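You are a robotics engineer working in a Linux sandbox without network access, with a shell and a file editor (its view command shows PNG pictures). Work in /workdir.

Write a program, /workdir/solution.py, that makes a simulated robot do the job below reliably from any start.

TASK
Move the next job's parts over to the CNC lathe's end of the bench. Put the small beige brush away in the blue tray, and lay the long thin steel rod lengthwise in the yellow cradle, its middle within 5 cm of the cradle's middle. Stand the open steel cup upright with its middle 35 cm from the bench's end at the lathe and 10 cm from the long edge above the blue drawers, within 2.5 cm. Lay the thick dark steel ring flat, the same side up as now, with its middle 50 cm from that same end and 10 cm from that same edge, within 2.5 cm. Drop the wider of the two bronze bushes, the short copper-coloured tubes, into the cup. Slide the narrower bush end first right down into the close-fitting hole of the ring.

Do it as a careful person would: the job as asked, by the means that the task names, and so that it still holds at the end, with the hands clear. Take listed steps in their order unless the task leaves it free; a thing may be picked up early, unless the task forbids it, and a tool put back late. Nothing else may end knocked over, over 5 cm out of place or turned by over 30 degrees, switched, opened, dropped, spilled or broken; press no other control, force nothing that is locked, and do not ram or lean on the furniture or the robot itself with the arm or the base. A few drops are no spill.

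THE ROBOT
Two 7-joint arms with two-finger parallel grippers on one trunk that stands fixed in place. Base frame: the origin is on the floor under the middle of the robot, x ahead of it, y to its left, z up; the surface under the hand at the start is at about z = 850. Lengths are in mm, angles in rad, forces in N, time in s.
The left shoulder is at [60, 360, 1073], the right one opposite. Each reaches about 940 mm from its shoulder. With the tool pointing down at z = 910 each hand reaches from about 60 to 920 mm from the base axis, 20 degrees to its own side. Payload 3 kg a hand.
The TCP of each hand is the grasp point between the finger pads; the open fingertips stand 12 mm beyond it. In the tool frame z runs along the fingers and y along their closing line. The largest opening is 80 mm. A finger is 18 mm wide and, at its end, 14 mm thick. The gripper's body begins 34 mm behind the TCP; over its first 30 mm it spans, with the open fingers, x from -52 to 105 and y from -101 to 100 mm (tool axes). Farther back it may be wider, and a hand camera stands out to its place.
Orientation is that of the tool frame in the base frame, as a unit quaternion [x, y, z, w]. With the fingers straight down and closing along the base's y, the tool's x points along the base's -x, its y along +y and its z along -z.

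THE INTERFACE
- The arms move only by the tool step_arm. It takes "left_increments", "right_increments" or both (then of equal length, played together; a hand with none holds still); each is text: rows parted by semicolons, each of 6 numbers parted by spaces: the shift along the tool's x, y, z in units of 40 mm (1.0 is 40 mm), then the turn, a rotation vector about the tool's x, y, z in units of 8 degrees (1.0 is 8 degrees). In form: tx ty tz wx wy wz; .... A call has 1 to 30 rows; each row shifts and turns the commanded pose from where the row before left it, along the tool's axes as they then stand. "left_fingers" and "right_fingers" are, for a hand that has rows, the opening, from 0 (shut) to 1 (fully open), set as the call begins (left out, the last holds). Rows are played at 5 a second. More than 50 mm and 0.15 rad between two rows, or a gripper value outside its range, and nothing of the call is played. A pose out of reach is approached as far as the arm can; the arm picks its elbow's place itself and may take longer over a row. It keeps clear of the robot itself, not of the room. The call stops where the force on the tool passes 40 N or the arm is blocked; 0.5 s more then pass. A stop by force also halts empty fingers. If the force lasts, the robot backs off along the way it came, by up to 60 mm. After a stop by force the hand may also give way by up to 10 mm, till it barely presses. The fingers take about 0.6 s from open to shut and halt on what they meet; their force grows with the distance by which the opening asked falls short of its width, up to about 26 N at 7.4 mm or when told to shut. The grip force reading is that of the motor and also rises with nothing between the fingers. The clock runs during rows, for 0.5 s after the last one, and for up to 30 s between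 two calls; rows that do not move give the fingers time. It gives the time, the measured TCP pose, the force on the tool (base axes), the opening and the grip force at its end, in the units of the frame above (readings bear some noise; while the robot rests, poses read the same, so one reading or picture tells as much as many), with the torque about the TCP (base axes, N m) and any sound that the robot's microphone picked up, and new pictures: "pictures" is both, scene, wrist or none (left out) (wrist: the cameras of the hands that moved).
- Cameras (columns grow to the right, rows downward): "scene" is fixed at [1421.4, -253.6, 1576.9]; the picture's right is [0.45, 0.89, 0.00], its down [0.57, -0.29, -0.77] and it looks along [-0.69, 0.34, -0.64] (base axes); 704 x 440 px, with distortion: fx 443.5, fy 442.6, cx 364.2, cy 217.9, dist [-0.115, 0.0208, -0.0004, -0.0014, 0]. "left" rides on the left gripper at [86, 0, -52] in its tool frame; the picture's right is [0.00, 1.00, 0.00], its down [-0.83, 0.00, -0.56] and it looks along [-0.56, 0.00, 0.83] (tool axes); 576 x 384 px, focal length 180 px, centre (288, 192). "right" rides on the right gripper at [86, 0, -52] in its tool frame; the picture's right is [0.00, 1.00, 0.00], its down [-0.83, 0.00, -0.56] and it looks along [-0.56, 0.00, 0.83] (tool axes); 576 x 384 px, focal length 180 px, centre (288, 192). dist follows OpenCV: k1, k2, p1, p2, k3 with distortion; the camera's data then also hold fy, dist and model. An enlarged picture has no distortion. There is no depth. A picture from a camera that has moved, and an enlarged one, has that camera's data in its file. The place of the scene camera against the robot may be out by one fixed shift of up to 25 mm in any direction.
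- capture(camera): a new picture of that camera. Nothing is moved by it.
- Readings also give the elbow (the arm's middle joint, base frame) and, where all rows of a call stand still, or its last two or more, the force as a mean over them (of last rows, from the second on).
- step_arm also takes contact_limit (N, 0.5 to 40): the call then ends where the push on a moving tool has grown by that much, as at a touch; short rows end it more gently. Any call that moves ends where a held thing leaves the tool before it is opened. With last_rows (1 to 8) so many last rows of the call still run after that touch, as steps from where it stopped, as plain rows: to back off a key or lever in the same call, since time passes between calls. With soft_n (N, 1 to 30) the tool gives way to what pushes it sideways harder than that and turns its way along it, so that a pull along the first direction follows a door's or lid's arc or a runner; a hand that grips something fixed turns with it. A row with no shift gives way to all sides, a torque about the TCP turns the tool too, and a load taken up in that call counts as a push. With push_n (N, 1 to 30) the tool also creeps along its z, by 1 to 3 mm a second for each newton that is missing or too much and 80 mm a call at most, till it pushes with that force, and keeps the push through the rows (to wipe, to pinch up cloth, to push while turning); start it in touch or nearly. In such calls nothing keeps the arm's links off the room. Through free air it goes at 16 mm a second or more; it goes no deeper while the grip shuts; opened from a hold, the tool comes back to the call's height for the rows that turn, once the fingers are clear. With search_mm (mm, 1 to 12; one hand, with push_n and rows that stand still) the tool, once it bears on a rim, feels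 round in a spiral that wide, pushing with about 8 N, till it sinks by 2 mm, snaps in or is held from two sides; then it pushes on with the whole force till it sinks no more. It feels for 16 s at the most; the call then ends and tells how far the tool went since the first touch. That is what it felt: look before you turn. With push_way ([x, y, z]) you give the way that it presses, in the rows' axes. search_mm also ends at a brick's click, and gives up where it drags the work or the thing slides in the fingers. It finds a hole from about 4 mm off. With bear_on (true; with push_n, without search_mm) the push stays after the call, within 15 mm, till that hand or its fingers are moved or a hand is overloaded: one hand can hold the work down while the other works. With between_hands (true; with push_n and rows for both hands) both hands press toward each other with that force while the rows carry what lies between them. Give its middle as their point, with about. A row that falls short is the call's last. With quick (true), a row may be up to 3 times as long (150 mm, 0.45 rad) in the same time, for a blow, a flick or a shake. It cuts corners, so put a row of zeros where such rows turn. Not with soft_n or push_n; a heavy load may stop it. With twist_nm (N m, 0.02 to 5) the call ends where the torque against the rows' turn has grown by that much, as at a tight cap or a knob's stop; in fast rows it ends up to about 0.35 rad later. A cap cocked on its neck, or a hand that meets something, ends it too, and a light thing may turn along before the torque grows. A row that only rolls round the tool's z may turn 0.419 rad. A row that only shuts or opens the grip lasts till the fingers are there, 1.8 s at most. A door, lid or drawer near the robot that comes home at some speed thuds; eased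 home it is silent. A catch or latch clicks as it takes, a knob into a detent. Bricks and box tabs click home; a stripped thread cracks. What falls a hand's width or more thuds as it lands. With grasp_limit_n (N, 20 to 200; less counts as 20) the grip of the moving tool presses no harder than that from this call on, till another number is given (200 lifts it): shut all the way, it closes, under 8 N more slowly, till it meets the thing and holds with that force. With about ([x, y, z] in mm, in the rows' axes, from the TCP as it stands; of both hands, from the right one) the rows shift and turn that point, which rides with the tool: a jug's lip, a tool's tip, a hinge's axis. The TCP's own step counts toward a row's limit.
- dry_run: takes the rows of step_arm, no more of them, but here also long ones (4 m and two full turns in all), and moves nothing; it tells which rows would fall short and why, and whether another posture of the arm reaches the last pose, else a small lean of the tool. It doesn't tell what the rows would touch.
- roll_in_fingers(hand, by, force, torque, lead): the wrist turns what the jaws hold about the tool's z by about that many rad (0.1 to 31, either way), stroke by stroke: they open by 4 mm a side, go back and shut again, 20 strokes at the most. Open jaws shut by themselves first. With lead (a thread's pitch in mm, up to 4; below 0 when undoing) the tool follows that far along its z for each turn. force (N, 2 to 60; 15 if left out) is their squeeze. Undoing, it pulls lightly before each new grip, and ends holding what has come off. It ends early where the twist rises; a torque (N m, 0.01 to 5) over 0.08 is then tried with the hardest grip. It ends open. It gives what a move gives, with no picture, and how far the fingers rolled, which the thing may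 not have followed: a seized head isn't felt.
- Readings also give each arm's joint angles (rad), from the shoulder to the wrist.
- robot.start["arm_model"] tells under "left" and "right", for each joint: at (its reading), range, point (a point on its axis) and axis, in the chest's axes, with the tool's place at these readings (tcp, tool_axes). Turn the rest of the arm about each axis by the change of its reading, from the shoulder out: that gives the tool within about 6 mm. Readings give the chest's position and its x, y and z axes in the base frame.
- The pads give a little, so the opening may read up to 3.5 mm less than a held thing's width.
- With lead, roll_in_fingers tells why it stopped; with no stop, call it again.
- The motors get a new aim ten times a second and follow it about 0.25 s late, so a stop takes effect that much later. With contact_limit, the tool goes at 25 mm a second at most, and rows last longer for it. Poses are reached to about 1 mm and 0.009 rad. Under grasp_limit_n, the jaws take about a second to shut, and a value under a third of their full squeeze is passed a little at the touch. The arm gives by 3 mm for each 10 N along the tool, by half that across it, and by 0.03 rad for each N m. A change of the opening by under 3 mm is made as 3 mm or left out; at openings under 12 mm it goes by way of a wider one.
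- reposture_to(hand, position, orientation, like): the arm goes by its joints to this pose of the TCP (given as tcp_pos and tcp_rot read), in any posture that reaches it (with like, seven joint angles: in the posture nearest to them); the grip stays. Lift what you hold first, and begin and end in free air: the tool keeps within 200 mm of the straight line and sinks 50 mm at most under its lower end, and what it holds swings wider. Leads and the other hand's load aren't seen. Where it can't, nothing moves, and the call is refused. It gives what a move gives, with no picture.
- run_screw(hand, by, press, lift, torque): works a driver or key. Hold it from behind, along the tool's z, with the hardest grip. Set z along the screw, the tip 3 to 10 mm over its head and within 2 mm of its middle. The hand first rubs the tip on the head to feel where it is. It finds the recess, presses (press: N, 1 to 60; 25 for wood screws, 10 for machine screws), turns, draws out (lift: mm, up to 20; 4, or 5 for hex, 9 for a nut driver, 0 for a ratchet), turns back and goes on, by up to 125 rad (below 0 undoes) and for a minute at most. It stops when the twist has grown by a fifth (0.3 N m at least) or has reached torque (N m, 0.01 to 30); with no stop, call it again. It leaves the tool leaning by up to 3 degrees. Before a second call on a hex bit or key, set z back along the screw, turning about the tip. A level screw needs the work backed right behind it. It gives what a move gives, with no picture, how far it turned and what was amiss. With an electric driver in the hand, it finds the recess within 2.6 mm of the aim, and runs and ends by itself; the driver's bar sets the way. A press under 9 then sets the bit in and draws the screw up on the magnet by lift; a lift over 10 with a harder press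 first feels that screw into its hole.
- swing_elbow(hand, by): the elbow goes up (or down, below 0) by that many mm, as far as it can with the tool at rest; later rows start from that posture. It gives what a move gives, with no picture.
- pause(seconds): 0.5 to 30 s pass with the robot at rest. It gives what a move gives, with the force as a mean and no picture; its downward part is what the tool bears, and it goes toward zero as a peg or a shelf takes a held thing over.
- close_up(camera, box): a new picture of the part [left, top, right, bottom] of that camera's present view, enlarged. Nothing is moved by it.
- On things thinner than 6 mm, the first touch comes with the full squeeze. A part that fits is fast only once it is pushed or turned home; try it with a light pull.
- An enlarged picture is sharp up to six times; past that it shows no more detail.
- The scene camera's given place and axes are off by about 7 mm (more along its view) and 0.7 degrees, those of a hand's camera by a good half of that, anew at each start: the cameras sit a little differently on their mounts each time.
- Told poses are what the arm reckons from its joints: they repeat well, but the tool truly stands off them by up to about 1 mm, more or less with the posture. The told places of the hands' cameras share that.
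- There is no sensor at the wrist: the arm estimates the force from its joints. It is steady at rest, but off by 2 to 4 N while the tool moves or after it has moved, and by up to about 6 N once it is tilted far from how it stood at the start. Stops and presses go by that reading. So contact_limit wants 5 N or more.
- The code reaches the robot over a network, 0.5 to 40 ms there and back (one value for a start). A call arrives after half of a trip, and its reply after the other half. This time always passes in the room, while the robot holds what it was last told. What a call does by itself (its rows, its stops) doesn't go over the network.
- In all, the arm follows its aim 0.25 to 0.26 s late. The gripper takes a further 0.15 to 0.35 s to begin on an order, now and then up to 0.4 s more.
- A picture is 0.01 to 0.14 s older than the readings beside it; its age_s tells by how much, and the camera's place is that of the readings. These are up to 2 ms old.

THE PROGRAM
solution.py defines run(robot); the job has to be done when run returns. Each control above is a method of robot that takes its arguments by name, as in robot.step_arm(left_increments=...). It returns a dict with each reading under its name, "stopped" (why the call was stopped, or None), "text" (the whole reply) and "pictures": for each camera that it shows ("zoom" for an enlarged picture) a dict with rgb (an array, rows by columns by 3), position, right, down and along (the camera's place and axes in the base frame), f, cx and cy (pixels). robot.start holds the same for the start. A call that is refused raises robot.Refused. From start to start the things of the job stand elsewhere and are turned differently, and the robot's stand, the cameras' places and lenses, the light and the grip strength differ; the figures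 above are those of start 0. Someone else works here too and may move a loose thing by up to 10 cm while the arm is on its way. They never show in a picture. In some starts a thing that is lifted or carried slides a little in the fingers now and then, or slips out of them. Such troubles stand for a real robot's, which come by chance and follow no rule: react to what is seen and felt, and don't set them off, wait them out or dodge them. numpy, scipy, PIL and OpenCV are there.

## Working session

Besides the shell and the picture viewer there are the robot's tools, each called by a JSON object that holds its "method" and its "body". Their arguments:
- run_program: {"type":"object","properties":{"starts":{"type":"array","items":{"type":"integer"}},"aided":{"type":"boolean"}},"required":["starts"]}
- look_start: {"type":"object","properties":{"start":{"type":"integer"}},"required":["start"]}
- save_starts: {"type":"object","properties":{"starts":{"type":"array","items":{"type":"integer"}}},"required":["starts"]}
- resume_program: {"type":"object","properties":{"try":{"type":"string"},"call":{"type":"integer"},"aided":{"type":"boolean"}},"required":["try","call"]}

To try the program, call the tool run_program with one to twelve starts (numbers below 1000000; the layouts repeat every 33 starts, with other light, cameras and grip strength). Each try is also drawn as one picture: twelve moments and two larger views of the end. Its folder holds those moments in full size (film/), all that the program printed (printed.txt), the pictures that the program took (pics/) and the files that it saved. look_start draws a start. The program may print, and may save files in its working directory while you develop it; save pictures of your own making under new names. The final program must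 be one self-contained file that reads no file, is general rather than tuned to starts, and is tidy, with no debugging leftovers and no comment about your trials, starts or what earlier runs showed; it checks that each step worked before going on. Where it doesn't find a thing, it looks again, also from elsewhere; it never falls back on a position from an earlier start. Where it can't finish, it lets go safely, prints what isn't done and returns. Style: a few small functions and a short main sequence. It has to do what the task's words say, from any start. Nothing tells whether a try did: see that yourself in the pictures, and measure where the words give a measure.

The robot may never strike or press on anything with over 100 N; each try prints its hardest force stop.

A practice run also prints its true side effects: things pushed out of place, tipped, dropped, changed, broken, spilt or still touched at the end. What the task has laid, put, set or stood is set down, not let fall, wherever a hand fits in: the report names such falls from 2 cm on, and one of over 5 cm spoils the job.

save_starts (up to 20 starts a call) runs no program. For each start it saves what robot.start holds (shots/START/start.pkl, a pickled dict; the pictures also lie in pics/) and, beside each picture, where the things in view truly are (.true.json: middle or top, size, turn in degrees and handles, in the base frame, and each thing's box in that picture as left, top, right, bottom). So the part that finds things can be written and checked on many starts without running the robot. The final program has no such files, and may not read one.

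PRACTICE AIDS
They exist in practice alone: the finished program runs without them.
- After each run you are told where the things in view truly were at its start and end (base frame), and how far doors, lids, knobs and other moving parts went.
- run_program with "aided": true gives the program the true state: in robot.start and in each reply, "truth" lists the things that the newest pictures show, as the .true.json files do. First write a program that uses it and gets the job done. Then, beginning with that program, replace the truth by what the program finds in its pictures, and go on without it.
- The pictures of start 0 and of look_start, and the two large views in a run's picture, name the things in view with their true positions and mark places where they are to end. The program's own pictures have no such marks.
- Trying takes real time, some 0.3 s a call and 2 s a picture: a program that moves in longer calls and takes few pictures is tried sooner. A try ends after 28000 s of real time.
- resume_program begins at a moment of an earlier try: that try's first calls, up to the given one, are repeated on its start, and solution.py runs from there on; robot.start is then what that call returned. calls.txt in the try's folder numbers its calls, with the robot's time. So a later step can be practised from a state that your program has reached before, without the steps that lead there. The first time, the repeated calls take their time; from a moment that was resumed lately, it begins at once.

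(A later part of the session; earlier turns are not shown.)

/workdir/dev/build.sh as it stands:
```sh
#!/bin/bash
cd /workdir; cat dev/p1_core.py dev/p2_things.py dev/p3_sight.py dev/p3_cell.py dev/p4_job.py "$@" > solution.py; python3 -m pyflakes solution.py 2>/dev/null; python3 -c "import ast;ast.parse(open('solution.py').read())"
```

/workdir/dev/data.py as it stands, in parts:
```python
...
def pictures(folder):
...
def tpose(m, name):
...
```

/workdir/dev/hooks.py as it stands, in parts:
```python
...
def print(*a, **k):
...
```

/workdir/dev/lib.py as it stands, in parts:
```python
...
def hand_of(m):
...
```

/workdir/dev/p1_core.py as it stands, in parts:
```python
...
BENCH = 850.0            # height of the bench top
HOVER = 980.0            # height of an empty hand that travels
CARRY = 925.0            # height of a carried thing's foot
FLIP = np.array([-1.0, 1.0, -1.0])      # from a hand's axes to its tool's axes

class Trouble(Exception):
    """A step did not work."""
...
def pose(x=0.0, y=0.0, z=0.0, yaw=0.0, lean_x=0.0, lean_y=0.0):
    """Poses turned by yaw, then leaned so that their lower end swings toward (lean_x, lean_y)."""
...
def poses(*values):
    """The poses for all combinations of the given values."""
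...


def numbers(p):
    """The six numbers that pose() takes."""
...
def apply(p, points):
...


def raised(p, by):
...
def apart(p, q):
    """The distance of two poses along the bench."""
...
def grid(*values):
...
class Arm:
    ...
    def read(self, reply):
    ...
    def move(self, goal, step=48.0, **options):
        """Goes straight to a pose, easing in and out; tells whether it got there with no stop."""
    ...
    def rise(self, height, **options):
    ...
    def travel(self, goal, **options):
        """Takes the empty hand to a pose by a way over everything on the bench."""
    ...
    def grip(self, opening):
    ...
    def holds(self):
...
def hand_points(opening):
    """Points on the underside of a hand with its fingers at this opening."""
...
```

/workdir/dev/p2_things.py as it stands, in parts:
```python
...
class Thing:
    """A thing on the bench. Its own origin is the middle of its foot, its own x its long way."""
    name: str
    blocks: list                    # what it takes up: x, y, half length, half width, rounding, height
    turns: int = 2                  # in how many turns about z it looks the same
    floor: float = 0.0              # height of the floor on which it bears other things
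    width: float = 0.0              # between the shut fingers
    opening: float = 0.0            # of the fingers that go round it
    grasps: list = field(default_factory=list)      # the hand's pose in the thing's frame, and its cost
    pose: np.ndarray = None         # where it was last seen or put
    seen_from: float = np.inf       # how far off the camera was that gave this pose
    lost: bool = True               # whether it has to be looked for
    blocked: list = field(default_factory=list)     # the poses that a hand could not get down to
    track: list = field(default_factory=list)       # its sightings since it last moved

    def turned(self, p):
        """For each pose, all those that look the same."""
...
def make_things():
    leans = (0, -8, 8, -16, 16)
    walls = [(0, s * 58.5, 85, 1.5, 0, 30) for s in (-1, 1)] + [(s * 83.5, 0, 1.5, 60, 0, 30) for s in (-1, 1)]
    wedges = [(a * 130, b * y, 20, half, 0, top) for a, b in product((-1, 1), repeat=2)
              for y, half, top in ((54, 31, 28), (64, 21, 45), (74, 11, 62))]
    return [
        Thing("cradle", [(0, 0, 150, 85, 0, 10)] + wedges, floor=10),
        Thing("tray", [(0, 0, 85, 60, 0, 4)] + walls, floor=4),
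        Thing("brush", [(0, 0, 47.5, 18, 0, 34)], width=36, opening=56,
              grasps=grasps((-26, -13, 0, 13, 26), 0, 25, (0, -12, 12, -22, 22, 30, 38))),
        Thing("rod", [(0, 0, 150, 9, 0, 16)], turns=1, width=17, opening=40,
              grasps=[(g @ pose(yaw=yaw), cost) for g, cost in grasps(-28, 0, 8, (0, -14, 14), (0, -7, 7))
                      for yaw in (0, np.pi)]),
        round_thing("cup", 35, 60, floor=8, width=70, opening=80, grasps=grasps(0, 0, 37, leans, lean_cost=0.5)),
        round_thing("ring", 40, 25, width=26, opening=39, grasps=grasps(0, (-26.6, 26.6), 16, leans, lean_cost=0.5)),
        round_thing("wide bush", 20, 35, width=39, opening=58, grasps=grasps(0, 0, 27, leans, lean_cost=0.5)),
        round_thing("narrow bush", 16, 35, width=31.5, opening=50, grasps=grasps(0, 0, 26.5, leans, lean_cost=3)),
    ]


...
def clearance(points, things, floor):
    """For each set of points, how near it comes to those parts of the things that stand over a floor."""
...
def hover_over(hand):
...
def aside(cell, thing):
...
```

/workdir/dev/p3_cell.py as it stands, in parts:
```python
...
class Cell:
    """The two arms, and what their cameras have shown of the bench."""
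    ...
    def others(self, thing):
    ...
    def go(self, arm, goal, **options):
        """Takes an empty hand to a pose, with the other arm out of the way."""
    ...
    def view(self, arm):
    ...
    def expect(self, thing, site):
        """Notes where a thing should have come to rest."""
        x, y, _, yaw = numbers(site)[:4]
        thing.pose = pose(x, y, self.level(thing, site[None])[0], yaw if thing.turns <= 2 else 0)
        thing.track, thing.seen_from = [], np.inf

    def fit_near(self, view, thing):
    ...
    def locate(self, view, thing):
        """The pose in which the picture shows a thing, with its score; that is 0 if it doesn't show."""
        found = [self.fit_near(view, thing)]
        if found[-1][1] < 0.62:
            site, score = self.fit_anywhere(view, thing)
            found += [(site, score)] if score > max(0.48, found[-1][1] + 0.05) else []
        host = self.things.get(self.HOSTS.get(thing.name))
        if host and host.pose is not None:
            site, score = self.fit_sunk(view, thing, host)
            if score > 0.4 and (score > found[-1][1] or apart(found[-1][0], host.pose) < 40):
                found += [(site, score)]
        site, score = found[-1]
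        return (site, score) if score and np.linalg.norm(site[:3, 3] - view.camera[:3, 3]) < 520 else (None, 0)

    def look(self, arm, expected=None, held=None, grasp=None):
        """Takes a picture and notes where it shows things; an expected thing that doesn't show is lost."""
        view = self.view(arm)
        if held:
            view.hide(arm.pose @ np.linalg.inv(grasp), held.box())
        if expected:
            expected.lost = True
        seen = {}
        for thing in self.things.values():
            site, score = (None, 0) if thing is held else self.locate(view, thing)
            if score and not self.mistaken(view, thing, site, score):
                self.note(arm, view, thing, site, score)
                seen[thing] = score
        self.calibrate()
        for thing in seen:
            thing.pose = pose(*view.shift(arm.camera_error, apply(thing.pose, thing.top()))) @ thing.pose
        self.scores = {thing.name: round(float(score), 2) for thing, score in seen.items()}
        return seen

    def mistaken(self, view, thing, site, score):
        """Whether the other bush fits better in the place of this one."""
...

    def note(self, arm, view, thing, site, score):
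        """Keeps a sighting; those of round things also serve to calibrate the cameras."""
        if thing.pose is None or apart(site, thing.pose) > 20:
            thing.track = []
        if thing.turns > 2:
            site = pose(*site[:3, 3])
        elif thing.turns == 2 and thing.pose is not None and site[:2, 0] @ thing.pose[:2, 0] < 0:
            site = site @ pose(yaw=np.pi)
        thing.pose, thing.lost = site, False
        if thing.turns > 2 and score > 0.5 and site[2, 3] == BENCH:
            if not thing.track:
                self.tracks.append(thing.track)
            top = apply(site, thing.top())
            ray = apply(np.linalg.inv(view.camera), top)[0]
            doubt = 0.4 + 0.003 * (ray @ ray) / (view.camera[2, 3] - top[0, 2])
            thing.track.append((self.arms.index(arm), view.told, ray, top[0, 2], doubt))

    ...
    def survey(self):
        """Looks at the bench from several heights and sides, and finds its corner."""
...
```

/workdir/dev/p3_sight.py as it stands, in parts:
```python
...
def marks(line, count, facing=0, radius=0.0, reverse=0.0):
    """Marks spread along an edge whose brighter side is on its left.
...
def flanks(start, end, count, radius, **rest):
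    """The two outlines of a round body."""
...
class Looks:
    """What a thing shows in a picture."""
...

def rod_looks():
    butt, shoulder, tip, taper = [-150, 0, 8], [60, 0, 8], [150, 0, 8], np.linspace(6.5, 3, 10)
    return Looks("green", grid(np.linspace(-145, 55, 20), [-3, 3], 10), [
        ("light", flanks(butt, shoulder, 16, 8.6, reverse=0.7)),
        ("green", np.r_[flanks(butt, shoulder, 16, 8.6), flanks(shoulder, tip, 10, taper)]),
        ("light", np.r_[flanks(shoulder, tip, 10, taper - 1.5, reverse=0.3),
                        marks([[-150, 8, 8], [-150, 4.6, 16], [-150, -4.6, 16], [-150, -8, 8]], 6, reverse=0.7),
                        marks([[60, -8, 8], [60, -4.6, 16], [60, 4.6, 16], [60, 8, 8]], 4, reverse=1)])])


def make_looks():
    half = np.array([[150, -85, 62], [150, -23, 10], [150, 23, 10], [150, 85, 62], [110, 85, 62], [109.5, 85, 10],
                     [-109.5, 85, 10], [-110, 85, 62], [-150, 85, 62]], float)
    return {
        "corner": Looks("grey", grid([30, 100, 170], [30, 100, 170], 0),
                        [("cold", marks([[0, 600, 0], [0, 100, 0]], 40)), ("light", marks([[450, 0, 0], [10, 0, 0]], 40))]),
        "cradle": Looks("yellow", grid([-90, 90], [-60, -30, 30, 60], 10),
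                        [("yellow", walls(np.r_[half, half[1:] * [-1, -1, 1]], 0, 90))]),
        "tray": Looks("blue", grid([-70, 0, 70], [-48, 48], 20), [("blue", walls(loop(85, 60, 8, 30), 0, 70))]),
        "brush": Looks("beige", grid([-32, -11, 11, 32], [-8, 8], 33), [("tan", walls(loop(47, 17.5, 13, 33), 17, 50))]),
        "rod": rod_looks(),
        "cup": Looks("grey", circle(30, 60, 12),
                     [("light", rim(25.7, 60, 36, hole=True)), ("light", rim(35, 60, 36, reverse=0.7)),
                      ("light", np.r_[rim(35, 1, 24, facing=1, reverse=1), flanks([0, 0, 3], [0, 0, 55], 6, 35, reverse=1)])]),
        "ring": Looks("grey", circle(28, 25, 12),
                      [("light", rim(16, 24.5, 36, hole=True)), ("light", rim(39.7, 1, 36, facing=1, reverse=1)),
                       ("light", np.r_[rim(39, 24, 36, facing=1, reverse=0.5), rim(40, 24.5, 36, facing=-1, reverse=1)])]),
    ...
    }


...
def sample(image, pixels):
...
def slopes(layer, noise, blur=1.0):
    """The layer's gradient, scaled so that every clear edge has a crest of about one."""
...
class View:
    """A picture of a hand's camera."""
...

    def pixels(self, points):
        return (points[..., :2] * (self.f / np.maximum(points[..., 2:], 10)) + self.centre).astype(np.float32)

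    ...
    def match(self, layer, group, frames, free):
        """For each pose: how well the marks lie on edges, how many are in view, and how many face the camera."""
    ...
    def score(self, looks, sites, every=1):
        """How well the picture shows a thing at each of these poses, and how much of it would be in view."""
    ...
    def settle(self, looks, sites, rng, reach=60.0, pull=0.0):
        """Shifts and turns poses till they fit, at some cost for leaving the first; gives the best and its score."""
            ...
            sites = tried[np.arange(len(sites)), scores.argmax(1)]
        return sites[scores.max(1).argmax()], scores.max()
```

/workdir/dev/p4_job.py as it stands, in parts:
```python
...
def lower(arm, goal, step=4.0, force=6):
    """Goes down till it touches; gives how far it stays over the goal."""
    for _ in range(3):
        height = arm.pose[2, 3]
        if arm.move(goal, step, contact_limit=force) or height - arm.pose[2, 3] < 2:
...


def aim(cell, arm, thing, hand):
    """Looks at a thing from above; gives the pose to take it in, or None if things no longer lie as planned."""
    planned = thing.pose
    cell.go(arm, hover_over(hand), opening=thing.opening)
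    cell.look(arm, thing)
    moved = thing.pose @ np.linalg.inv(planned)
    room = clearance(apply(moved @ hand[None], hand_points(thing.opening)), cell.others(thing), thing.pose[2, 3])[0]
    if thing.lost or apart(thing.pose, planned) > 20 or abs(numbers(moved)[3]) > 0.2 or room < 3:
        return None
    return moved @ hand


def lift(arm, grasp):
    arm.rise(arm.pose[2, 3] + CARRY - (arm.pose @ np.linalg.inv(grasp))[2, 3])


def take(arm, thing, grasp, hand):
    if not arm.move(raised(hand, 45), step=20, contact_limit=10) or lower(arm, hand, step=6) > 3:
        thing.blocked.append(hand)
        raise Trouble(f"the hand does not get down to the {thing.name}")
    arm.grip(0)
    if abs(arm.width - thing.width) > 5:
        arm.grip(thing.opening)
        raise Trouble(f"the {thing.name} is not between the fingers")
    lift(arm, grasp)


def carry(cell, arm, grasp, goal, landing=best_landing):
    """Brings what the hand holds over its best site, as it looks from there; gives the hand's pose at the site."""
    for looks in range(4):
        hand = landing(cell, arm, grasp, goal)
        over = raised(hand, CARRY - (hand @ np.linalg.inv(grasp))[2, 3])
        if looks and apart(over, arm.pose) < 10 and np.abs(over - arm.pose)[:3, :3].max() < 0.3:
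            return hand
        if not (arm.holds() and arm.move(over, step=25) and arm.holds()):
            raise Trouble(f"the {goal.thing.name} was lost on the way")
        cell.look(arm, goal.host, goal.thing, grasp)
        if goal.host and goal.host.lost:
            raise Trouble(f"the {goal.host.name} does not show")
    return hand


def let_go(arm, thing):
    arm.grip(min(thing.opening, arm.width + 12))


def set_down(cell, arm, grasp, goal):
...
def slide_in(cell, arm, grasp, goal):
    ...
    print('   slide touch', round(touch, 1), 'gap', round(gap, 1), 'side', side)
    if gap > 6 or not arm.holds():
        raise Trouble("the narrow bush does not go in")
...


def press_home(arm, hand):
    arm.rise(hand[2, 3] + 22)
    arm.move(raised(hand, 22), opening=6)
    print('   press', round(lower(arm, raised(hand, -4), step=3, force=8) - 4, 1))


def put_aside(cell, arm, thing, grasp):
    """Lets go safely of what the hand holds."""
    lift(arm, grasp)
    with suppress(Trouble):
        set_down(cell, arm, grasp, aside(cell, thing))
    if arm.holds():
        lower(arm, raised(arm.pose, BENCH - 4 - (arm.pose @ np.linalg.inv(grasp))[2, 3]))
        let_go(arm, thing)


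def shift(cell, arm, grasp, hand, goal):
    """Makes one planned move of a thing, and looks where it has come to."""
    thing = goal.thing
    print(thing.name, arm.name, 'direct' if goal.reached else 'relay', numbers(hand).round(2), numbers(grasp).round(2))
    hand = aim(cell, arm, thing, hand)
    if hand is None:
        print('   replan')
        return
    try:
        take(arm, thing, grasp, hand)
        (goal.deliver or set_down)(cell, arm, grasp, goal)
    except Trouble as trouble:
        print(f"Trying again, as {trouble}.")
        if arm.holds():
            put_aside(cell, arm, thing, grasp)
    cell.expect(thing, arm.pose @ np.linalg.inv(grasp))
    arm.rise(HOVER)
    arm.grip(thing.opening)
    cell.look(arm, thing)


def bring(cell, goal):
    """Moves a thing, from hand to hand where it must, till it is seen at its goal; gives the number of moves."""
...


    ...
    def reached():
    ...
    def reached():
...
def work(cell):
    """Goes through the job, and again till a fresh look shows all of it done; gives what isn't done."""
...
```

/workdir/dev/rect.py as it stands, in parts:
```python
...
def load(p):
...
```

```bash
cd /workdir && export OMP_NUM_THREADS=1 OPENBLAS_NUM_THREADS=1 && cat > /tmp/c.py <<'E'
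import sys; sys.path.insert(0,'dev')
from lib import *
O=pickle.load(open('dev/oracle.pkl','rb')); looks=make_looks(); rng=np.random.default_rng(0)
T=np.arange(-36,37,3)
print(T)
def test(tag,v,hand,R):
    # R: true rod pose; tilt about hand y at rod's axis
    level=pose(*hand[:3,3],numbers(hand)[3])
    fr=np.linalg.inv(v.camera)@level@pose(z=-6)@poses(0,[-1.5,0,1.5],[-3,0,2],0,np.radians(T))
    g=flanks([-95,0,0],[-15,0,0],20,8.6,reverse=1).astype(np.float32)
    a=v.match('light',g,fr.astype(np.float32),v.open)[0].reshape(-1,len(T)).max(0)
    print(tag,T[a.argmax()],'|',' '.join('%2d'%(x*99) for x in a))
for d in sorted(glob.glob('runs/009_start*')):
    for f,c,m in pictures(d):
        hand,w=hand_of(m)
        if 14<w<19:
            test(f[14:16]+f[21:27]+' t%2d'%m['truth']['rod']['tilt'],View(c,hand,w,O[d,m['cam']]),hand,None)
for f,z in zip(sorted(glob.glob('runs/010_start72/pics/*right.png'))[-4:],(864.5,889,913.9,939.5)):
    c=json.load(open(f[:-4]+'.json')); c['rgb']=cv2.imread(f)[...,::-1].copy(); hand=pose(549.5,157,z,0.785)
    test(f[-14:],View(c,hand,17.7,O['runs/009_start72','right']),hand,None)
E
python3 /tmp/c.py
```

```text
[-36 -33 -30 -27 -24 -21 -18 -15 -12  -9  -6  -3   0   3   6   9  12  15  18  21  24  27  30  33  36]
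68/089_l t 0 6 | 22 27 24 27 26 33 30 32 42 44 41 55 67 70 70 67 58 51 43 38 34 30 29 27 27
68/108_r t 0 -3 |  0 19 22 23 25 24 28 31 31 33 46 59 57 53 41 34 30 24 24 23 20 21 21 20 20
70/077_l t 0 -3 | 11 19 23 20 26 24 26 29 29 35 40 41 31 30 38 36 35 31 27 28 29 27 25 23 21
70/098_r t 0 -3 |  0 16 19 21 21 25 27 29 33 35 40 46 42 42 40 36 30 24 22 23 24 22 21 20 20
70/100_r t 0 -3 |  0 20 19 24 19 19 22 23 26 27 30 36 30 31 29 25 23 18 18 18 17 18 18 16 18
70/118_r t 0 -3 |  0 18 20 20 21 26 27 30 33 40 44 62 58 53 44 34 27 25 22 22 21 20 19 19 19
70/121_r t 1 -3 |  0 24 28 18 18 19 22 21 27 29 35 39 34 31 32 23 20 20 19 17 17 15 16 16 16
70/138_r t 0 -3 |  0 15 26 19 21 22 26 30 36 41 44 63 58 52 47 37 28 26 25 24 21 20 19 17 18
72/079_l t 0 0 |  9 23 23 19 21 24 26 30 30 34 43 65 66 65 54 42 36 35 33 31 27 27 24 23 23
72/099_r t18 -18 |  0 12 19 22 25 28 33 27 29 30 26 23 20 19 21 19 20 19 20 19 19 19 20 20 23
72/101_r t21 -15 |  0 12 19 24 28 26 29 32 30 23 20 21 20 22 21 21 21 21 20 20 22 22 22 24 23
72/103_r t18 -27 |  0 24 23 27 25 25 24 23 24 21 22 24 23 21 21 19 20 20 21 20 19 17 17 17 19
72/121_r t43 3 |  0  0  0  0  0  0 11 14 24 23 29 30 30 52 30 33 27 26 23 21 17 19 18 16 18
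73/082_r t 0 -3 |  0 17 21 19 25 26 27 29 33 37 46 55 52 51 43 34 25 23 20 20 20 18 17 17 16
73/085_r t 0 3 |  0 21 22 25 22 27 29 32 30 34 40 41 44 50 34 28 25 21 19 18 17 17 14 12 13
73/106_r t 0 3 |  0  0  0  0  0  8 18 19 25 25 34 36 44 45 28 22 20 17 15 13 12 11 12 12 10
73/108_r t 1 0 |  0  0  0  0  0 22 23 20 26 25 31 35 38 33 26 23 21 16 13 12 11 10 10 10 11
73/128_r t 1 3 |  0  0  0  0  0 13 14 20 23 31 34 51 59 66 34 23 22 20 18 15 15 12 10 12 12
73/131_r t 1 3 |  0  0  0  0  0 23 22 20 27 32 33 38 39 43 33 24 20 18 16 15 18 14 14 12 12
73/150_r t 1 0 |  0  0  0  0  0 16 16 18 25 25 31 55 69 50 36 26 21 15 15 13 12 11  9 10 10
73/153_r t 1 0 |  0  0  0  0  0 18 23 23 30 30 35 47 51 35 31 24 22 15 16 12 10 10  9  8  9
73/172_r t 4 0 |  0  0  0  0  0  8 17 13 23 29 34 48 60 59 40 23 23 20 17 16 15 13 15 12 12
73/174_r t30 0 |  0  0  0  0  0 17 16 25 28 29 36 41 46 45 42 37 37 34 32 32 32 31 31 30 28
73/193_r t61 0 |  0  0  0  0  0 12 15 14 23 24 30 60 77 53 32 25 22 18 17 15 12 11 12 12 11
73/195_r t60 0 |  0  0  0  0  0 22 22 28 30 26 33 43 51 33 25 22 19 15 13 11 10  9  9 10  9
73/214_r t61 0 |  0  0  0  0  0  6 16 18 24 26 31 56 74 54 34 26 22 17 16 14 13 12 11 11  9
/098_right.png -18 |  0 30 28 33 31 36 40 38 39 40 36 36 36 35 36 34 30 29 27 27 24 23 25 27 27
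/100_right.png -9 |  0 26 27 19 23 26 30 29 37 41 36 37 37 34 29 26 25 26 26 25 26 26 24 23 23
/102_right.png -12 |  0 25 26 20 27 27 29 28 30 26 29 26 25 24 24 22 23 21 23 22 25 23 25 25 28
/104_right.png -27 |  0 21 28 30 25 24 25 24 24 25 20 21 20 18 19 21 20 19 21 21 24 23 24 26 25
```

```bash
cd /workdir && export OMP_NUM_THREADS=1 OPENBLAS_NUM_THREADS=1 && python3 - <<'E'
s=open('/tmp/c.py').read()
a=s.index('    fr=np'); b=s.index("    print(tag")
s=s[:a]+'''    ends=v.pixels(apply(np.linalg.inv(v.camera)@level@pose(z=-6)@poses(0,0,0,0,np.radians(T)),np.array([[0,0,0.],[-30,0,0]])))
    rows=np.arange(60,235,3.)[:,None]; a=[]
    for t in np.radians(T):
        way=(np.linalg.inv(v.camera)@level@pose(lean_x=t))[:3,0]
        k=(way[1]-(rows-v.centre[1])/v.f*way[2])/(way[1]-(235-v.centre[1])/v.f*way[2])
        mid=ends[0,0,0]
        cols=mid+np.arange(-24,24.1,.5)*k
        px=np.dstack([cols,rows+0*cols]).astype(np.float32)
        g=sample(v.slopes['light'],px)[...,0].mean(0)
        a.append((g**4).mean()**.25*2)
    a=np.array(a)
'''+s[b:]
s=s.replace("T=np.arange(-36,37,3)","T=np.arange(-30,31,3)")
open('/tmp/c2.py','w').write(s)
E
python3 /tmp/c2.py
```

```text
[-30 -27 -24 -21 -18 -15 -12  -9  -6  -3   0   3   6   9  12  15  18  21  24  27  30]
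68/089_l t 0 0 | 53 55 57 59 61 64 66 69 70 71 71 71 70 69 69 69 69 68 69 69 69
68/108_r t 0 0 | 56 58 60 62 64 65 67 71 75 80 82 81 78 75 74 73 72 72 72 73 73
70/077_l t 0 -9 | 53 57 60 63 64 65 66 67 67 66 66 65 65 64 63 62 61 60 59 57 56
70/098_r t 0 -3 | 54 57 60 62 63 65 68 73 78 79 77 73 70 67 66 65 64 63 62 61 60
70/100_r t 0 15 | 31 33 35 36 38 39 39 39 40 41 41 42 43 43 43 43 43 43 43 43 43
70/118_r t 0 -3 | 56 58 61 62 64 65 68 73 78 80 78 74 71 68 67 66 65 65 64 63 63
70/121_r t 1 3 | 33 35 36 37 38 39 39 39 39 40 41 41 41 40 40 40 40 39 39 39 39
70/138_r t 0 -3 | 56 58 60 62 63 65 68 73 78 79 76 72 69 67 65 64 63 62 61 61 60
72/079_l t 0 0 | 29 30 32 36 41 48 56 64 70 72 72 72 71 70 67 64 59 55 51 47 43
72/099_r t18 -18 | 31 30 29 31 31 30 29 28 26 25 23 23 22 21 21 20 20 20 20 19 19
72/101_r t21 24 | 23 25 28 30 32 34 35 36 37 38 38 39 39 39 40 40 40 40 41 40 40
72/103_r t18 21 | 27 27 28 29 29 30 30 30 31 32 32 33 33 34 34 34 34 34 34 34 34
72/121_r t43 0 | 15 24 29 33 37 44 51 60 68 73 75 73 69 65 61 58 56 53 52 50 49
73/082_r t 0 0 | 57 60 62 63 65 67 69 73 77 82 84 83 81 79 77 76 75 75 75 76 76
73/085_r t 0 30 | 55 58 60 62 63 65 66 68 69 70 71 71 72 72 73 73 73 73 73 74 74
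73/106_r t 0 0 | 29 28 32 47 55 58 61 63 68 77 84 75 67 67 68 68 69 69 69 70 70
73/108_r t 1 30 | 17 13 40 43 48 52 54 57 59 61 63 63 63 63 63 64 64 64 64 65 65
73/128_r t 1 0 | 53 52 53 54 56 58 60 62 67 76 84 80 70 67 67 67 68 68 69 69 70
73/131_r t 1 30 | 48 48 48 49 52 54 56 58 60 62 64 64 64 65 65 65 65 66 66 67 67
73/150_r t 1 0 | 45 45 46 48 53 57 59 62 66 74 82 81 69 65 65 66 66 67 67 68 68
73/153_r t 1 30 | 37 37 38 43 50 54 56 58 59 61 64 65 64 63 63 64 64 64 65 65 66
73/172_r t 4 0 | 24 22 31 51 55 57 60 63 68 78 85 81 73 67 67 67 68 68 68 68 69
73/174_r t30 0 | 16 14 21 26 30 35 42 51 61 72 77 74 67 59 51 45 40 35 30 26 22
73/193_r t61 0 | 49 49 49 51 54 57 60 62 67 76 83 79 67 66 66 67 67 68 69 69 70
73/195_r t60 30 | 47 47 47 48 50 52 55 57 59 61 63 64 62 62 63 64 64 65 65 66 66
73/214_r t61 0 | 44 44 45 47 53 57 60 62 66 76 83 80 68 65 65 66 66 67 67 68 68
/098_right.png 30 | 21 24 26 28 29 32 33 32 31 30 30 31 32 32 32 32 32 32 33 35 36
/100_right.png -30 | 34 33 31 29 27 25 24 23 23 23 22 22 23 24 25 26 26 26 25 24 22
/102_right.png 27 | 19 19 19 19 21 23 23 24 24 24 25 26 27 27 27 27 29 30 31 31 30
/104_right.png 30 | 18 16 17 17 18 19 20 21 22 23 24 25 25 25 25 25 25 25 26 27 29
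```

```bash
cd /workdir && python3 - <<'E'
import cv2,numpy as np,glob
fs=['runs/009_start70/pics/100_right.png','runs/009_start73/pics/085_right.png','runs/009_start73/pics/108_right.png']+sorted(glob.glob('runs/010_start72/pics/*right.png'))[-4:]+['runs/009_start72/pics/103_right.png']
ims=[]
for f in fs:
    im=cv2.imread(f)[:340,160:416]; ims.append(cv2.resize(((im/255.)**.7*255).astype(np.uint8),None,fx=1.4,fy=1.4))
cv2.imwrite('/tmp/m.png',np.vstack([np.hstack(ims[:4]),np.hstack(ims[4:])]))
E
```

```text
(no output)
```

View /tmp/m.png

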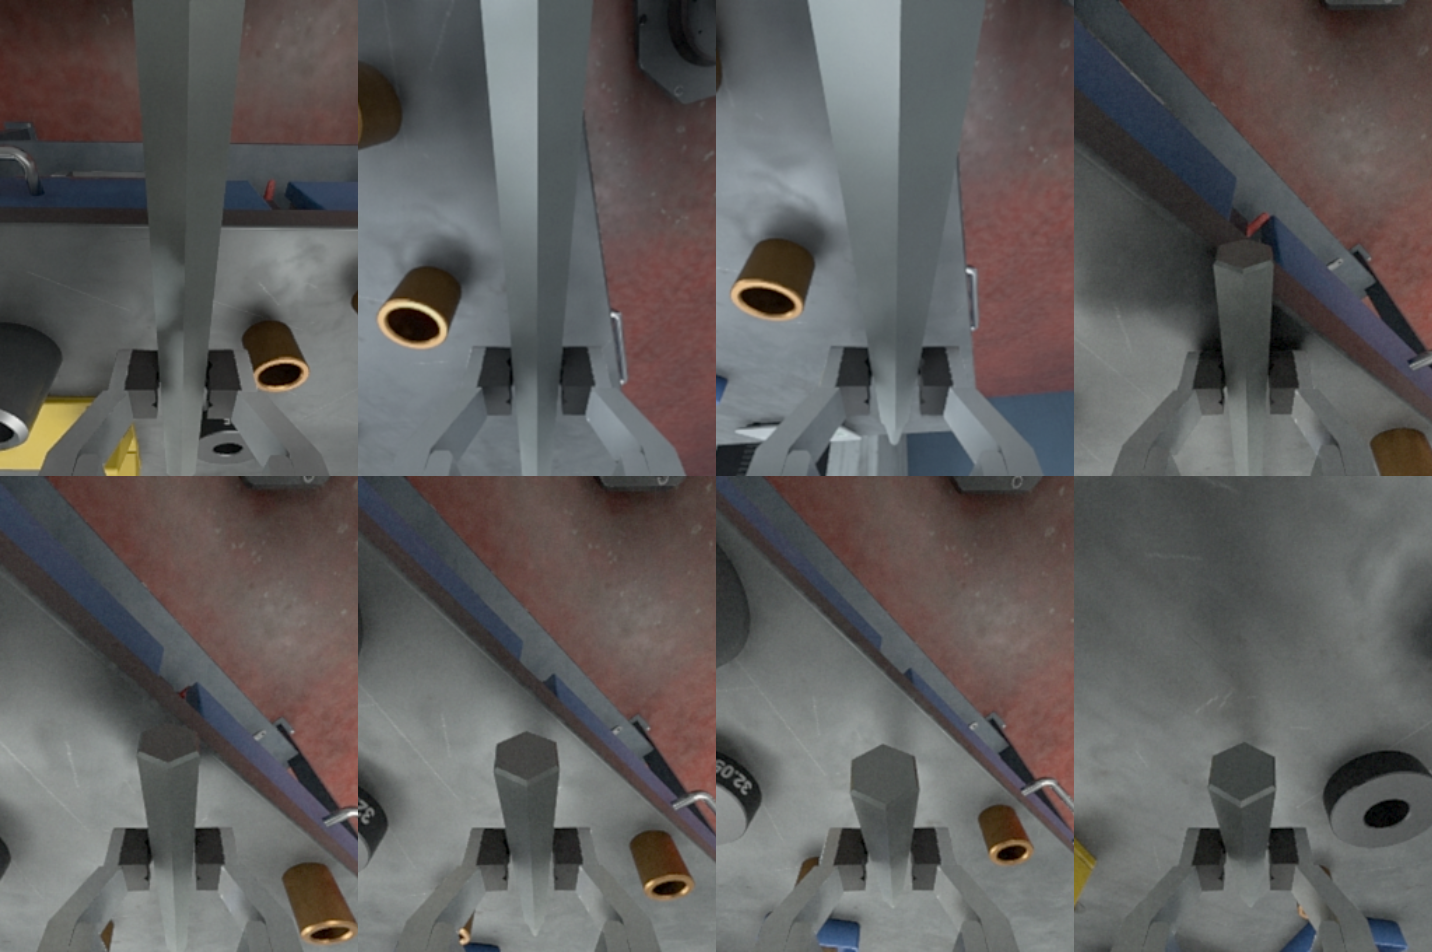

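```bash
cd /workdir && export OMP_NUM_THREADS=1 OPENBLAS_NUM_THREADS=1 && python3 - <<'E'
s=open('/tmp/c.py').read()
a=s.index('    fr=np'); b=s.index("    print(tag")
s=s[:a]+'''    fr=np.linalg.inv(v.camera)@level@pose(z=-6)@poses(0,[-2,-1,0,1,2],[-3,0,3],0,np.radians(T))
    g=np.r_[marks([[-88,8,4.6],[-15,8,4.6]],20),marks([[-15,-8,4.6],[-88,-8,4.6]],20)].astype(np.float32)
    g[:,3:6]*=-1
    fr=fr.astype(np.float32)
    h=g.copy(); h[:,3:6]*=-1
    a=(v.match('green',g,fr,v.open)[0]-v.match('green',h,fr,v.open)[0]).reshape(-1,len(T)).max(0)
'''+s[b:]
s=s.replace("T=np.arange(-36,37,3)","T=np.arange(-30,31,3)")
open('/tmp/c2.py','w').write(s)
E
python3 /tmp/c2.py
```

```text
[-30 -27 -24 -21 -18 -15 -12  -9  -6  -3   0   3   6   9  12  15  18  21  24  27  30]
68/089_l t 0 6 | 18 19 23 21 21 25 32 38 42 48 48 49 49 47 42 37 37 33 31 29 27
68/108_r t 0 0 |  6  0  1 11 22 26 30 35 43 62 69 64 59 47 37 26 26 23 20 20 18
70/077_l t 0 6 | 15 11 12 22 25 26 29 35 42 52 56 58 60 48 42 39 35 35 31 28 28
70/098_r t 0 3 | 13  6  5  1  8 19 28 37 40 45 53 54 50 45 38 31 27 22 18 16 15
70/100_r t 0 0 |  5 11  6  9 21 22 25 27 38 52 64 64 61 51 40 36 35 29 28 28 23
70/118_r t 0 0 | 10  9  0  3 11 22 31 37 40 49 70 63 56 46 35 26 22 21 19 15 14
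70/121_r t 1 3 | 10  5  4  7 17 22 24 30 39 55 57 58 56 51 40 36 33 31 31 27 23
70/138_r t 0 0 |  8  3  5  4 10 21 30 35 40 43 68 63 56 49 39 30 22 18 18 17 14
72/079_l t 0 0 |  6  4  8 11 23 28 31 35 35 50 51 50 47 40 34 29 25 27 24 20 19
72/099_r t18 -18 |  8 11 18 18 20 18 19 18 18 15 17 10 10 10  9 10 10  9 10 10  9
72/101_r t21 -18 |  6 23 26 20 30 26 23 20 20 16  9  7  8  6  5  5  4  4  3  3  2
72/103_r t18 -15 | 16  7 21 18 19 25 23 25 23 18 12 10 12 11 12 12 13 15 13 12 12
72/121_r t43 3 |  0  0  0  0  0 25 20 15 23 29 49 50 40 32 31 36 28 17  8  6  5
73/082_r t 0 0 |  3  9  5  7 19 26 32 37 41 57 67 62 56 45 34 27 18 15 14 14 14
73/085_r t 0 0 |  2  9  6 18 25 25 29 35 51 63 64 62 53 43 35 27 22 21 18 16 14
73/106_r t 0 3 |  0  0  0  0  0  8  5 22 31 39 48 50 40 22 18 16 11 10  8  8 10
73/108_r t 1 0 |  0  0  0  0  4  4  9 23 27 31 52 48 50 39 25 21 18 15 15 15 11
73/128_r t 1 0 |  0  0  0  0 13  6 10 10 29 38 69 67 53 36 16 14 13  9  8  8  6
73/131_r t 1 3 |  0  0  0  0  9  7  4 18 28 34 50 61 56 50 33 24 19 17 15 13 12
73/150_r t 1 0 |  0  0  0  0  0 12  8 18 25 37 79 66 49 20 15 11 11  8  9 10  8
73/153_r t 1 0 |  0  0  0  0  1  3  9 26 29 49 60 59 46 30 25 19 15 13 12 11  7
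73/172_r t 4 3 |  0  0  0  0  0 12  4  7 31 39 50 54 49 36 19 13 10  9  9  8  5
73/174_r t30 12 |  0  0  0  0  6  7 11  9  7 21 25 26 26 40 44 43 41 36 33 32 28
73/193_r t61 0 |  0  0  0  0  6  2  5 14 27 39 82 64 45 25 16 11 10  8  7  8  8
73/195_r t60 0 |  0  0  0  0  0  3  9 27 31 43 62 59 50 27 22 16 15 13  8  8  5
73/214_r t61 0 |  0  0  0  0  0  3  6 14 28 39 82 67 48 31 13 11 12  8  8  6  3
/098_right.png -6 |  8 16 11 14 19 18 22 21 26 25 24 25 24 22 20 17 12 10 10 10 11
/100_right.png -6 | 16 18  9 19 18 20 18 22 23 22 20 19 15 14 11  9  9  9 10  9  9
/102_right.png 0 | 21  9  6 19 22 18 21 21 19 20 23 16 12  9  6  6  6  7  7  8  7
/104_right.png -12 | 17 11 17 19 19 20 21 20 16 15 13 13 11 10  8  7  7  8  8  8  7
```

```bash
cd /workdir && export OMP_NUM_THREADS=1 OPENBLAS_NUM_THREADS=1 && cat > /tmp/r.py <<'E'
import sys; sys.path.insert(0,'dev')
from lib import *
from multiprocessing import Pool
cv2.setNumThreads(1)
O=pickle.load(open('dev/oracle.pkl','rb'))
def variant(k):
    butt, shoulder, tip, taper = [-150, 0, 8], [60, 0, 8], [150, 0, 8], np.linspace(6.5, 3, 10)
    if k==0: return rod_looks()
    gable=np.array([[0,8,12.6],[0,0,17.2],[0,-8,12.6]])
    L=rod_looks(); e=L.edges[:2]+[('light',flanks(shoulder, tip, 10, taper - 1.5, reverse=0.3))]
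    b=lambda n,**k: marks(gable+[-150,0,0],n,**k); s=lambda n,**k: marks(gable[::-1]+[60,0,0],n,**k)
    t=lambda n,**k: marks([[150,-2,9],[150,2,9]],n,**k)
    if k==1: e[2]=('light',np.r_[e[2][1],b(6,reverse=.7),s(4,reverse=1)])
    if k==2: e+=[('light',np.r_[b(10,reverse=1),s(8,reverse=1)])]
    if k==3: e+=[('light',np.r_[b(10,reverse=1),s(8,reverse=1)])]; e[1]=('green',np.r_[e[1][1],b(8),t(4)])
    if k==4: e+=[('light',np.r_[b(16,reverse=1),s(12,reverse=1),t(4,reverse=1)])]; e[1]=('green',np.r_[e[1][1],b(8),t(4)])
    return replace(L,edges=e)
V=[variant(k) for k in range(5)]
def one(d):
    rng=np.random.default_rng(0); out=[]
    for f,c,m in pictures(d):
        if c['f']>200 or 'rod' not in m['truth']: continue
        hand,w=hand_of(m); T=pose(*tpose(m,'rod')); T[2,3]=m['truth']['rod']['centre'][2]-8
        if T[2,3]>865 or 14<w<19: continue
        v=View(c,hand,w,O[d,m['cam']]); dist=np.linalg.norm(T[:3,3]-v.camera[:3,3])
        sh=v.score(V[0],T[None])[1][0]
        if dist>400 or sh<.6: continue
        row=[dist,T[2,3],sh]
        for l in V:
            p,sc=v.settle(l,T@poses(np.arange(-120,121,3),0,0,[0,np.pi]),rng,15)
            e=numbers(np.linalg.inv(T)@p); row+=[e[0] if abs(e[3])<1 else 200,sc]
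        out.append(row)
    return out
R=np.array(sum(Pool(2).map(one,sorted(glob.glob('runs/00[89]_start*'))),[]))
for name,sel in (('near bench',(R[:,0]<230)&(R[:,1]<855)),('far bench',(R[:,0]>=230)&(R[:,1]<855)),('near cradle',(R[:,0]<230)&(R[:,1]>855)),('far cradle',(R[:,0]>=230)&(R[:,1]>855))):
    print(name,sel.sum())
    for k in range(len(V)): print('  ',k,np.percentile(abs(R[sel,3+2*k]),[50,75,90,100]).round(1),np.percentile(R[sel,4+2*k],[0,10,50]))
E
python3 /tmp/r.py
```

```text
near bench 44
   0 [ 2.   6.2 10.1 25.8] [0.48 0.56 0.65]
   1 [ 1.   6.3 10.5 25.8] [0.49 0.56 0.65]
   2 [0.7 1.3 2.1 3.9] [0.45 0.53 0.63]
   3 [ 0.8  1.4  2.2 45.6] [0.39 0.52 0.61]
   4 [ 0.9  2.5 11.  39. ] [0.39 0.49 0.57]
far bench 62
   0 [  1.7  12.1  26.6 200. ] [0.3  0.41 0.52]
   1 [  1.1  12.   22.6 200. ] [0.3  0.42 0.53]
   2 [  0.7   1.9  16.  200. ] [0.27 0.38 0.5 ]
   3 [  0.6   1.5  16.6 200. ] [0.23 0.35 0.49]
   4 [  0.8   1.4  16.  200. ] [0.2  0.33 0.47]
near cradle 4
   0 [13.4 15.7 18.4 20.2] [0.56 0.57 0.6 ]
   1 [12.2 13.1 13.8 14.3] [0.56 0.57 0.6 ]
   2 [2.3 4.5 7.7 9.8] [0.5  0.51 0.54]
   3 [2.2 4.4 7.6 9.7] [0.48 0.5  0.54]
   4 [2.9 5.2 6.7 7.7] [0.46 0.47 0.5 ]
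far cradle 16
   0 [ 28.1  42.1 200.  200. ] [0.36 0.4  0.5 ]
   1 [ 35.2  82.6 200.  200. ] [0.36 0.43 0.51]
   2 [ 36.9  51.6 200.  200. ] [0.34 0.41 0.48]
   3 [ 41.2  51.5 200.  200. ] [0.34 0.36 0.46]
   4 [ 48.4  91.6 200.  200. ] [0.34 0.36 0.44]
```

```bash
cd /workdir/dev && cat > ed.py <<'E'
def sub(f, a, b, n=1):
    f = '/workdir/dev/' + f
    s = open(f).read(); assert s.count(a) == n, (f, a, s.count(a)); open(f, 'w').write(s.replace(a, b))
def span(f, a, b, new):
    f = '/workdir/dev/' + f
    s = open(f).read(); assert s.count(a) == 1, (f, a, s.count(a)); i = s.index(a); j = s.index(b, i) if b else len(s)
    open(f, 'w').write(s[:i] + new + s[j:])
E
python3 - <<'E'
from ed import *
span('p3_sight.py', 'def rod_looks', 'def make_looks', '''def rod_looks():
    butt, shoulder, tip, taper = [-150, 0, 8], [60, 0, 8], [150, 0, 8], np.linspace(6.5, 3, 10)
    gable = np.array([[0, 8, 4.6], [0, 0, 9.2], [0, -8, 4.6]])
    return Looks("green", grid(np.linspace(-145, 55, 20), [-3, 3], 10), [
        ("light", flanks(butt, shoulder, 16, 8.6, reverse=0.7)),
        ("green", np.r_[flanks(butt, shoulder, 16, 8.6), flanks(shoulder, tip, 10, taper)]),
        ("light", flanks(shoulder, tip, 10, taper - 1.5, reverse=0.3)),
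        ("light", np.r_[marks(gable + butt, 10, reverse=1), marks(gable + shoulder, 8, reverse=1)])])


''')
open('p3_sight.py', 'a').write('''

    def rod_is_level(self, hand):
        """Whether the rod in a hand runs level from the fingers to under the camera."""
        tilts = np.arange(-24, 25, 3)
        frames = poses(0, range(-2, 3), (-9, -6, -3), 0, np.radians(tilts))
        frames = np.linalg.inv(self.camera) @ pose(*numbers(hand)[:4]) @ frames
        sides = grid([-15, -88], 8, 4.6), grid([-88, -15], -8, 4.6)
        right, wrong = (self.match("green", np.concatenate([marks(side[::way], 20) for side in sides]), frames, self.open)[0]
                        for way in (1, -1))
        fit = (right - wrong).reshape(-1, len(tilts)).max(0)
        print('   rod level', fit.max().round(2), tilts[fit.argmax()])
        return fit.max() > 0.35 and abs(tilts[fit.argmax()]) < 10
''')
s = open('p3_sight.py').read().replace('scores.max()\n\n\n    def rod_is', 'scores.max()\n\n    def rod_is'); open('p3_sight.py', 'w').write(s)
sub('p3_cell.py', '''        thing.pose = pose(x, y, self.level(thing, site[None])[0], yaw if thing.turns <= 2 else 0)
        thing.track, thing.seen_from = [], np.inf
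''', '''        thing.pose, thing.track = pose(x, y, self.level(thing, site[None])[0], yaw if thing.turns <= 2 else 0), []
''')
sub('p3_cell.py', '''            if score and not self.mistaken(view, thing, site, score):
''', '''            if score and not self.mistaken(view, thing, site, score) and not self.known_better(view, thing, site):
''')
sub('p3_cell.py', '''    def note(self, arm''', '''    def known_better(self, view, thing, site):
        """Whether a long thing has been seen at about this site from nearer by."""
        distance = view.distance(site)
        return (thing.turns <= 2 and not thing.lost and distance > 1.3 * thing.seen_from
                and apart(site, thing.pose) < distance / 7)

    def note(self, arm''')
sub('p3_cell.py', "thing.pose, thing.lost = site, False", "thing.pose, thing.lost, thing.seen_from = site, False, view.distance(site)")
sub('p3_cell.py', "np.linalg.norm(site[:3, 3] - view.camera[:3, 3]) < 520", "view.distance(site) < 520")
sub('p3_sight.py', '''    def pixels(self''', '''    def distance(self, site):
        return np.linalg.norm(site[:3, 3] - self.camera[:3, 3])

    def pixels(self''')
sub('p1_core.py', "CARRY = 925.0            # height of a carried thing's foot\n", "")
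sub('p2_things.py', "    grasps: list = field", "    carry: float = 925.0            # height of its foot when it is carried\n    grasps: list = field")
sub('p2_things.py', "turns=1, width=17, opening=40,", "turns=1, width=17, opening=40, carry=950,")

span('p4_job.py', 'def aim(', 'def let_go', '''def aim(cell, arm, thing, hand):
    """Looks at a thing; gives the pose to take it in, or None if things no longer lie as planned."""
    planned = thing.pose
    cell.look(arm, thing)
    moved = thing.pose @ np.linalg.inv(planned)
    room = clearance(apply(moved @ hand[None], hand_points(thing.opening)), cell.others(thing), thing.pose[2, 3])[0]
    if thing.lost or apart(thing.pose, planned) > 20 or abs(numbers(moved)[3]) > 0.2 or room < 3:
        return None
    return moved @ hand


def approach(cell, arm, thing, hand):
    """Comes down over a thing, and aims from high up and again from close by."""
    cell.go(arm, hover_over(hand), opening=thing.opening)
    hand = aim(cell, arm, thing, hand)
    if hand is not None:
        arm.move(raised(hand, 45), step=20, contact_limit=10)
        return aim(cell, arm, thing, hand)


def foot(hand, grasp):
    """The height of what a hand holds."""
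    return (hand @ np.linalg.inv(grasp))[2, 3]


def take(cell, arm, thing, grasp, hand):
    if not arm.move(raised(hand, 40), contact_limit=10) or lower(arm, hand, step=6) > 3:
        thing.blocked.append(hand)
        raise Trouble(f"the hand does not get down to the {thing.name}")
    arm.grip(0)
    if abs(arm.width - thing.width) > 5:
        arm.grip(thing.opening)
        raise Trouble(f"the {thing.name} is not between the fingers")
    arm.rise(arm.pose[2, 3] + thing.carry - foot(arm.pose, grasp))
    if thing.name == "rod" and arm.holds() and not cell.view(arm).rod_is_level(arm.pose):
        lower(arm, hand, step=6)
        let_go(arm, thing)
        raise Trouble("the rod hangs askew")


def carry(cell, arm, grasp, goal, landing=best_landing):
    """Brings what the hand holds over its best site, as it looks from there; gives the hand's pose at the site."""
    for looks in range(4):
        hand = landing(cell, arm, grasp, goal)
        over = raised(hand, goal.thing.carry - foot(hand, grasp))
        if looks and apart(over, arm.pose) < 10 and np.abs(over - arm.pose)[:3, :3].max() < 0.3:
            return hand
        if not (arm.holds() and arm.move(over, step=25) and arm.holds()):
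            raise Trouble(f"the {goal.thing.name} was lost on the way")
        cell.look(arm, goal.host, goal.thing, grasp)
        if goal.host and goal.host.lost:
            raise Trouble(f"the {goal.host.name} does not show")
    return hand


''')
sub('p4_job.py', "if gap > 6 or not", "if gap > 12 or not")
span('p4_job.py', 'def press_home', 'def bring', '''def press_home(arm, hand):
    arm.rise(hand[2, 3] + 28)
    arm.move(raised(hand, 28), opening=6)
    print('   press', round(lower(arm, raised(hand, -4), step=3, force=12) - 4, 1))


def put_aside(cell, arm, thing, grasp):
    """Lets go safely of what the hand holds."""
    arm.rise(arm.pose[2, 3] + thing.carry - foot(arm.pose, grasp))
    with suppress(Trouble):
        set_down(cell, arm, grasp, aside(cell, thing))
    if arm.holds():
        lower(arm, raised(arm.pose, BENCH - 4 - foot(arm.pose, grasp)))
        let_go(arm, thing)


def shift(cell, arm, grasp, hand, goal):
    """Makes one planned move of a thing, and looks where it has come to."""
    thing = goal.thing
    print(thing.name, arm.name, 'direct' if goal.reached else 'relay', numbers(hand).round(2), numbers(grasp).round(2))
    hand = approach(cell, arm, thing, hand)
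    if hand is None or goal.reached and goal.reached():
        print('   replan')
        return
    try:
        take(cell, arm, thing, grasp, hand)
        (goal.deliver or set_down)(cell, arm, grasp, goal)
    except Trouble as trouble:
        print(f"Trying again, as {trouble}.")
        if arm.holds():
            put_aside(cell, arm, thing, grasp)
    cell.expect(thing, arm.pose @ np.linalg.inv(grasp))
    arm.rise(HOVER)
    arm.grip(thing.opening)
    cell.look(arm, thing)


''')
span('p4_job.py', '    for _ in range(3):\n        moves, troubles', None, '''    for again in range(4):
        moves, troubles = 0, []
        for goal in goals:
            goal.thing.lost |= again > 0
            try:
                moves += bring(cell, goal)
            except Trouble as trouble:
                troubles.append(trouble)
        if not moves:
            break
    return troubles


def run(robot):
    cell = Cell(robot)
    try:
        cell.survey()
        troubles = work(cell)
    except (Trouble, robot.Refused) as trouble:
        troubles = [trouble]
    for trouble in troubles:
        print("Not done:", trouble)
    for arm in cell.arms:
        with suppress(Trouble, robot.Refused):
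            arm.travel(arm.rest)
''')
E
grep -n CARRY p*.py; cd .. && dev/build.sh dev/hooks.py; export OMP_NUM_THREADS=1 OPENBLAS_NUM_THREADS=1; python3 dev/replay.py "()" 2>&1 | cut -c1-200
```

```text
35
  brus [-0.2  0.3] 0.82 | cup [ 0.2 -0.4] 0.52 | ring [-0.1 -0.4] 0.76 | narr [-0.2 -0.3] 0.81 | rod [-0.3  0.3] 0.57 t=17
37
  brus [-1.5 -1. ] 0.79 | cup [ 0.3 -0.6] 0.57 | ring [0.1 0.4] 0.74 | narr [ 0.3 -0.2] 0.79 | rod [1.4 0.5] 0.54 t=16
38
  3 brush [-1.5  5.5  0.  -0.1] 0.77
  brus [-1.3 -0.8] 0.81 | cup [0.4 0.5] 0.66 | ring [ 0.6 -0.1] 0.61 | narr [0.1 0.2] 0.82 | rod [-1.2 -1.2] 0.6 t=19
39
  brus [-0.2 -1. ] 0.84 | cup [0.1 0.3] 0.57 | ring [-0.8  0. ] 0.72 | narr [0.3 0.3] 0.81 | rod [ 0.1 -0.9] 0.53 t=19
40
  brus [0.5 0.7] 0.82 | cup [-0.1  0.1] 0.58 | ring [-0.7  0.3] 0.65 | narr [-0.1  0.2] 0.81 | rod [0.5 1.1] 0.57 t=16
41
  0 ring [12.9  6.   0.   1.9] 0.66
  brus [0.3 0.8] 0.75 | cup [ 0.  -0.2] 0.58 | ring [ 1.4 -0.5] 0.75 | narr [ 0.3 -0.7] 0.83 | rod [ 1.1 -0.2] 0.54 t=19
42
  brus [ 0.3 -1.1] 0.79 | cup [-0.4  0.8] 0.53 | ring [0.8 0.5] 0.71 | narr [0.1 0.3] 0.8 | rod [1.  0.6] 0.69 t=20
44
  1 narrow bush [  0.5 -18.5   0.    0.1] 0.6
  brus [ 1.6 -1.4] 0.85 | cup [0.7 0.2] 0.57 | ring [ 0.3 -0.7] 0.68 | narr [ 0.5 -0.3] 0.81 | rod [ 0.8 -0.4] 0.46 t=21
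47
  brus [ 0.2 -0.1] 0.82 | cup [0.1 0.2] 0.58 | ring [-0.5  0.1] 0.69 | narr [-0.8  0.2] 0.8 | rod [ 1.1 -0.3] 0.56 t=18
48
  brus [1.2 1. ] 0.74 | cup [ 0.8 -0.3] 0.59 | ring [-0. -0.] 0.77 | narr [-1.8 -0.6] 0.63 | rod [ 1.1 -0. ] 0.5 t=18
49
  brus [-0.5  0.7] 0.85 | cup [ 0.6 -0.4] 0.55 | ring [-0.2  0.2] 0.67 | narr [-0.1 -0.3] 0.84 | rod [1.2 0.3] 0.55 t=18
51
  brus [ 0.6 -0. ] 0.7 | cup [0.2 0.3] 0.58 | ring [-0.3  1.1] 0.6 | narr [0.6 0.6] 0.82 | rod [1.4 0.2] 0.52 t=20
```

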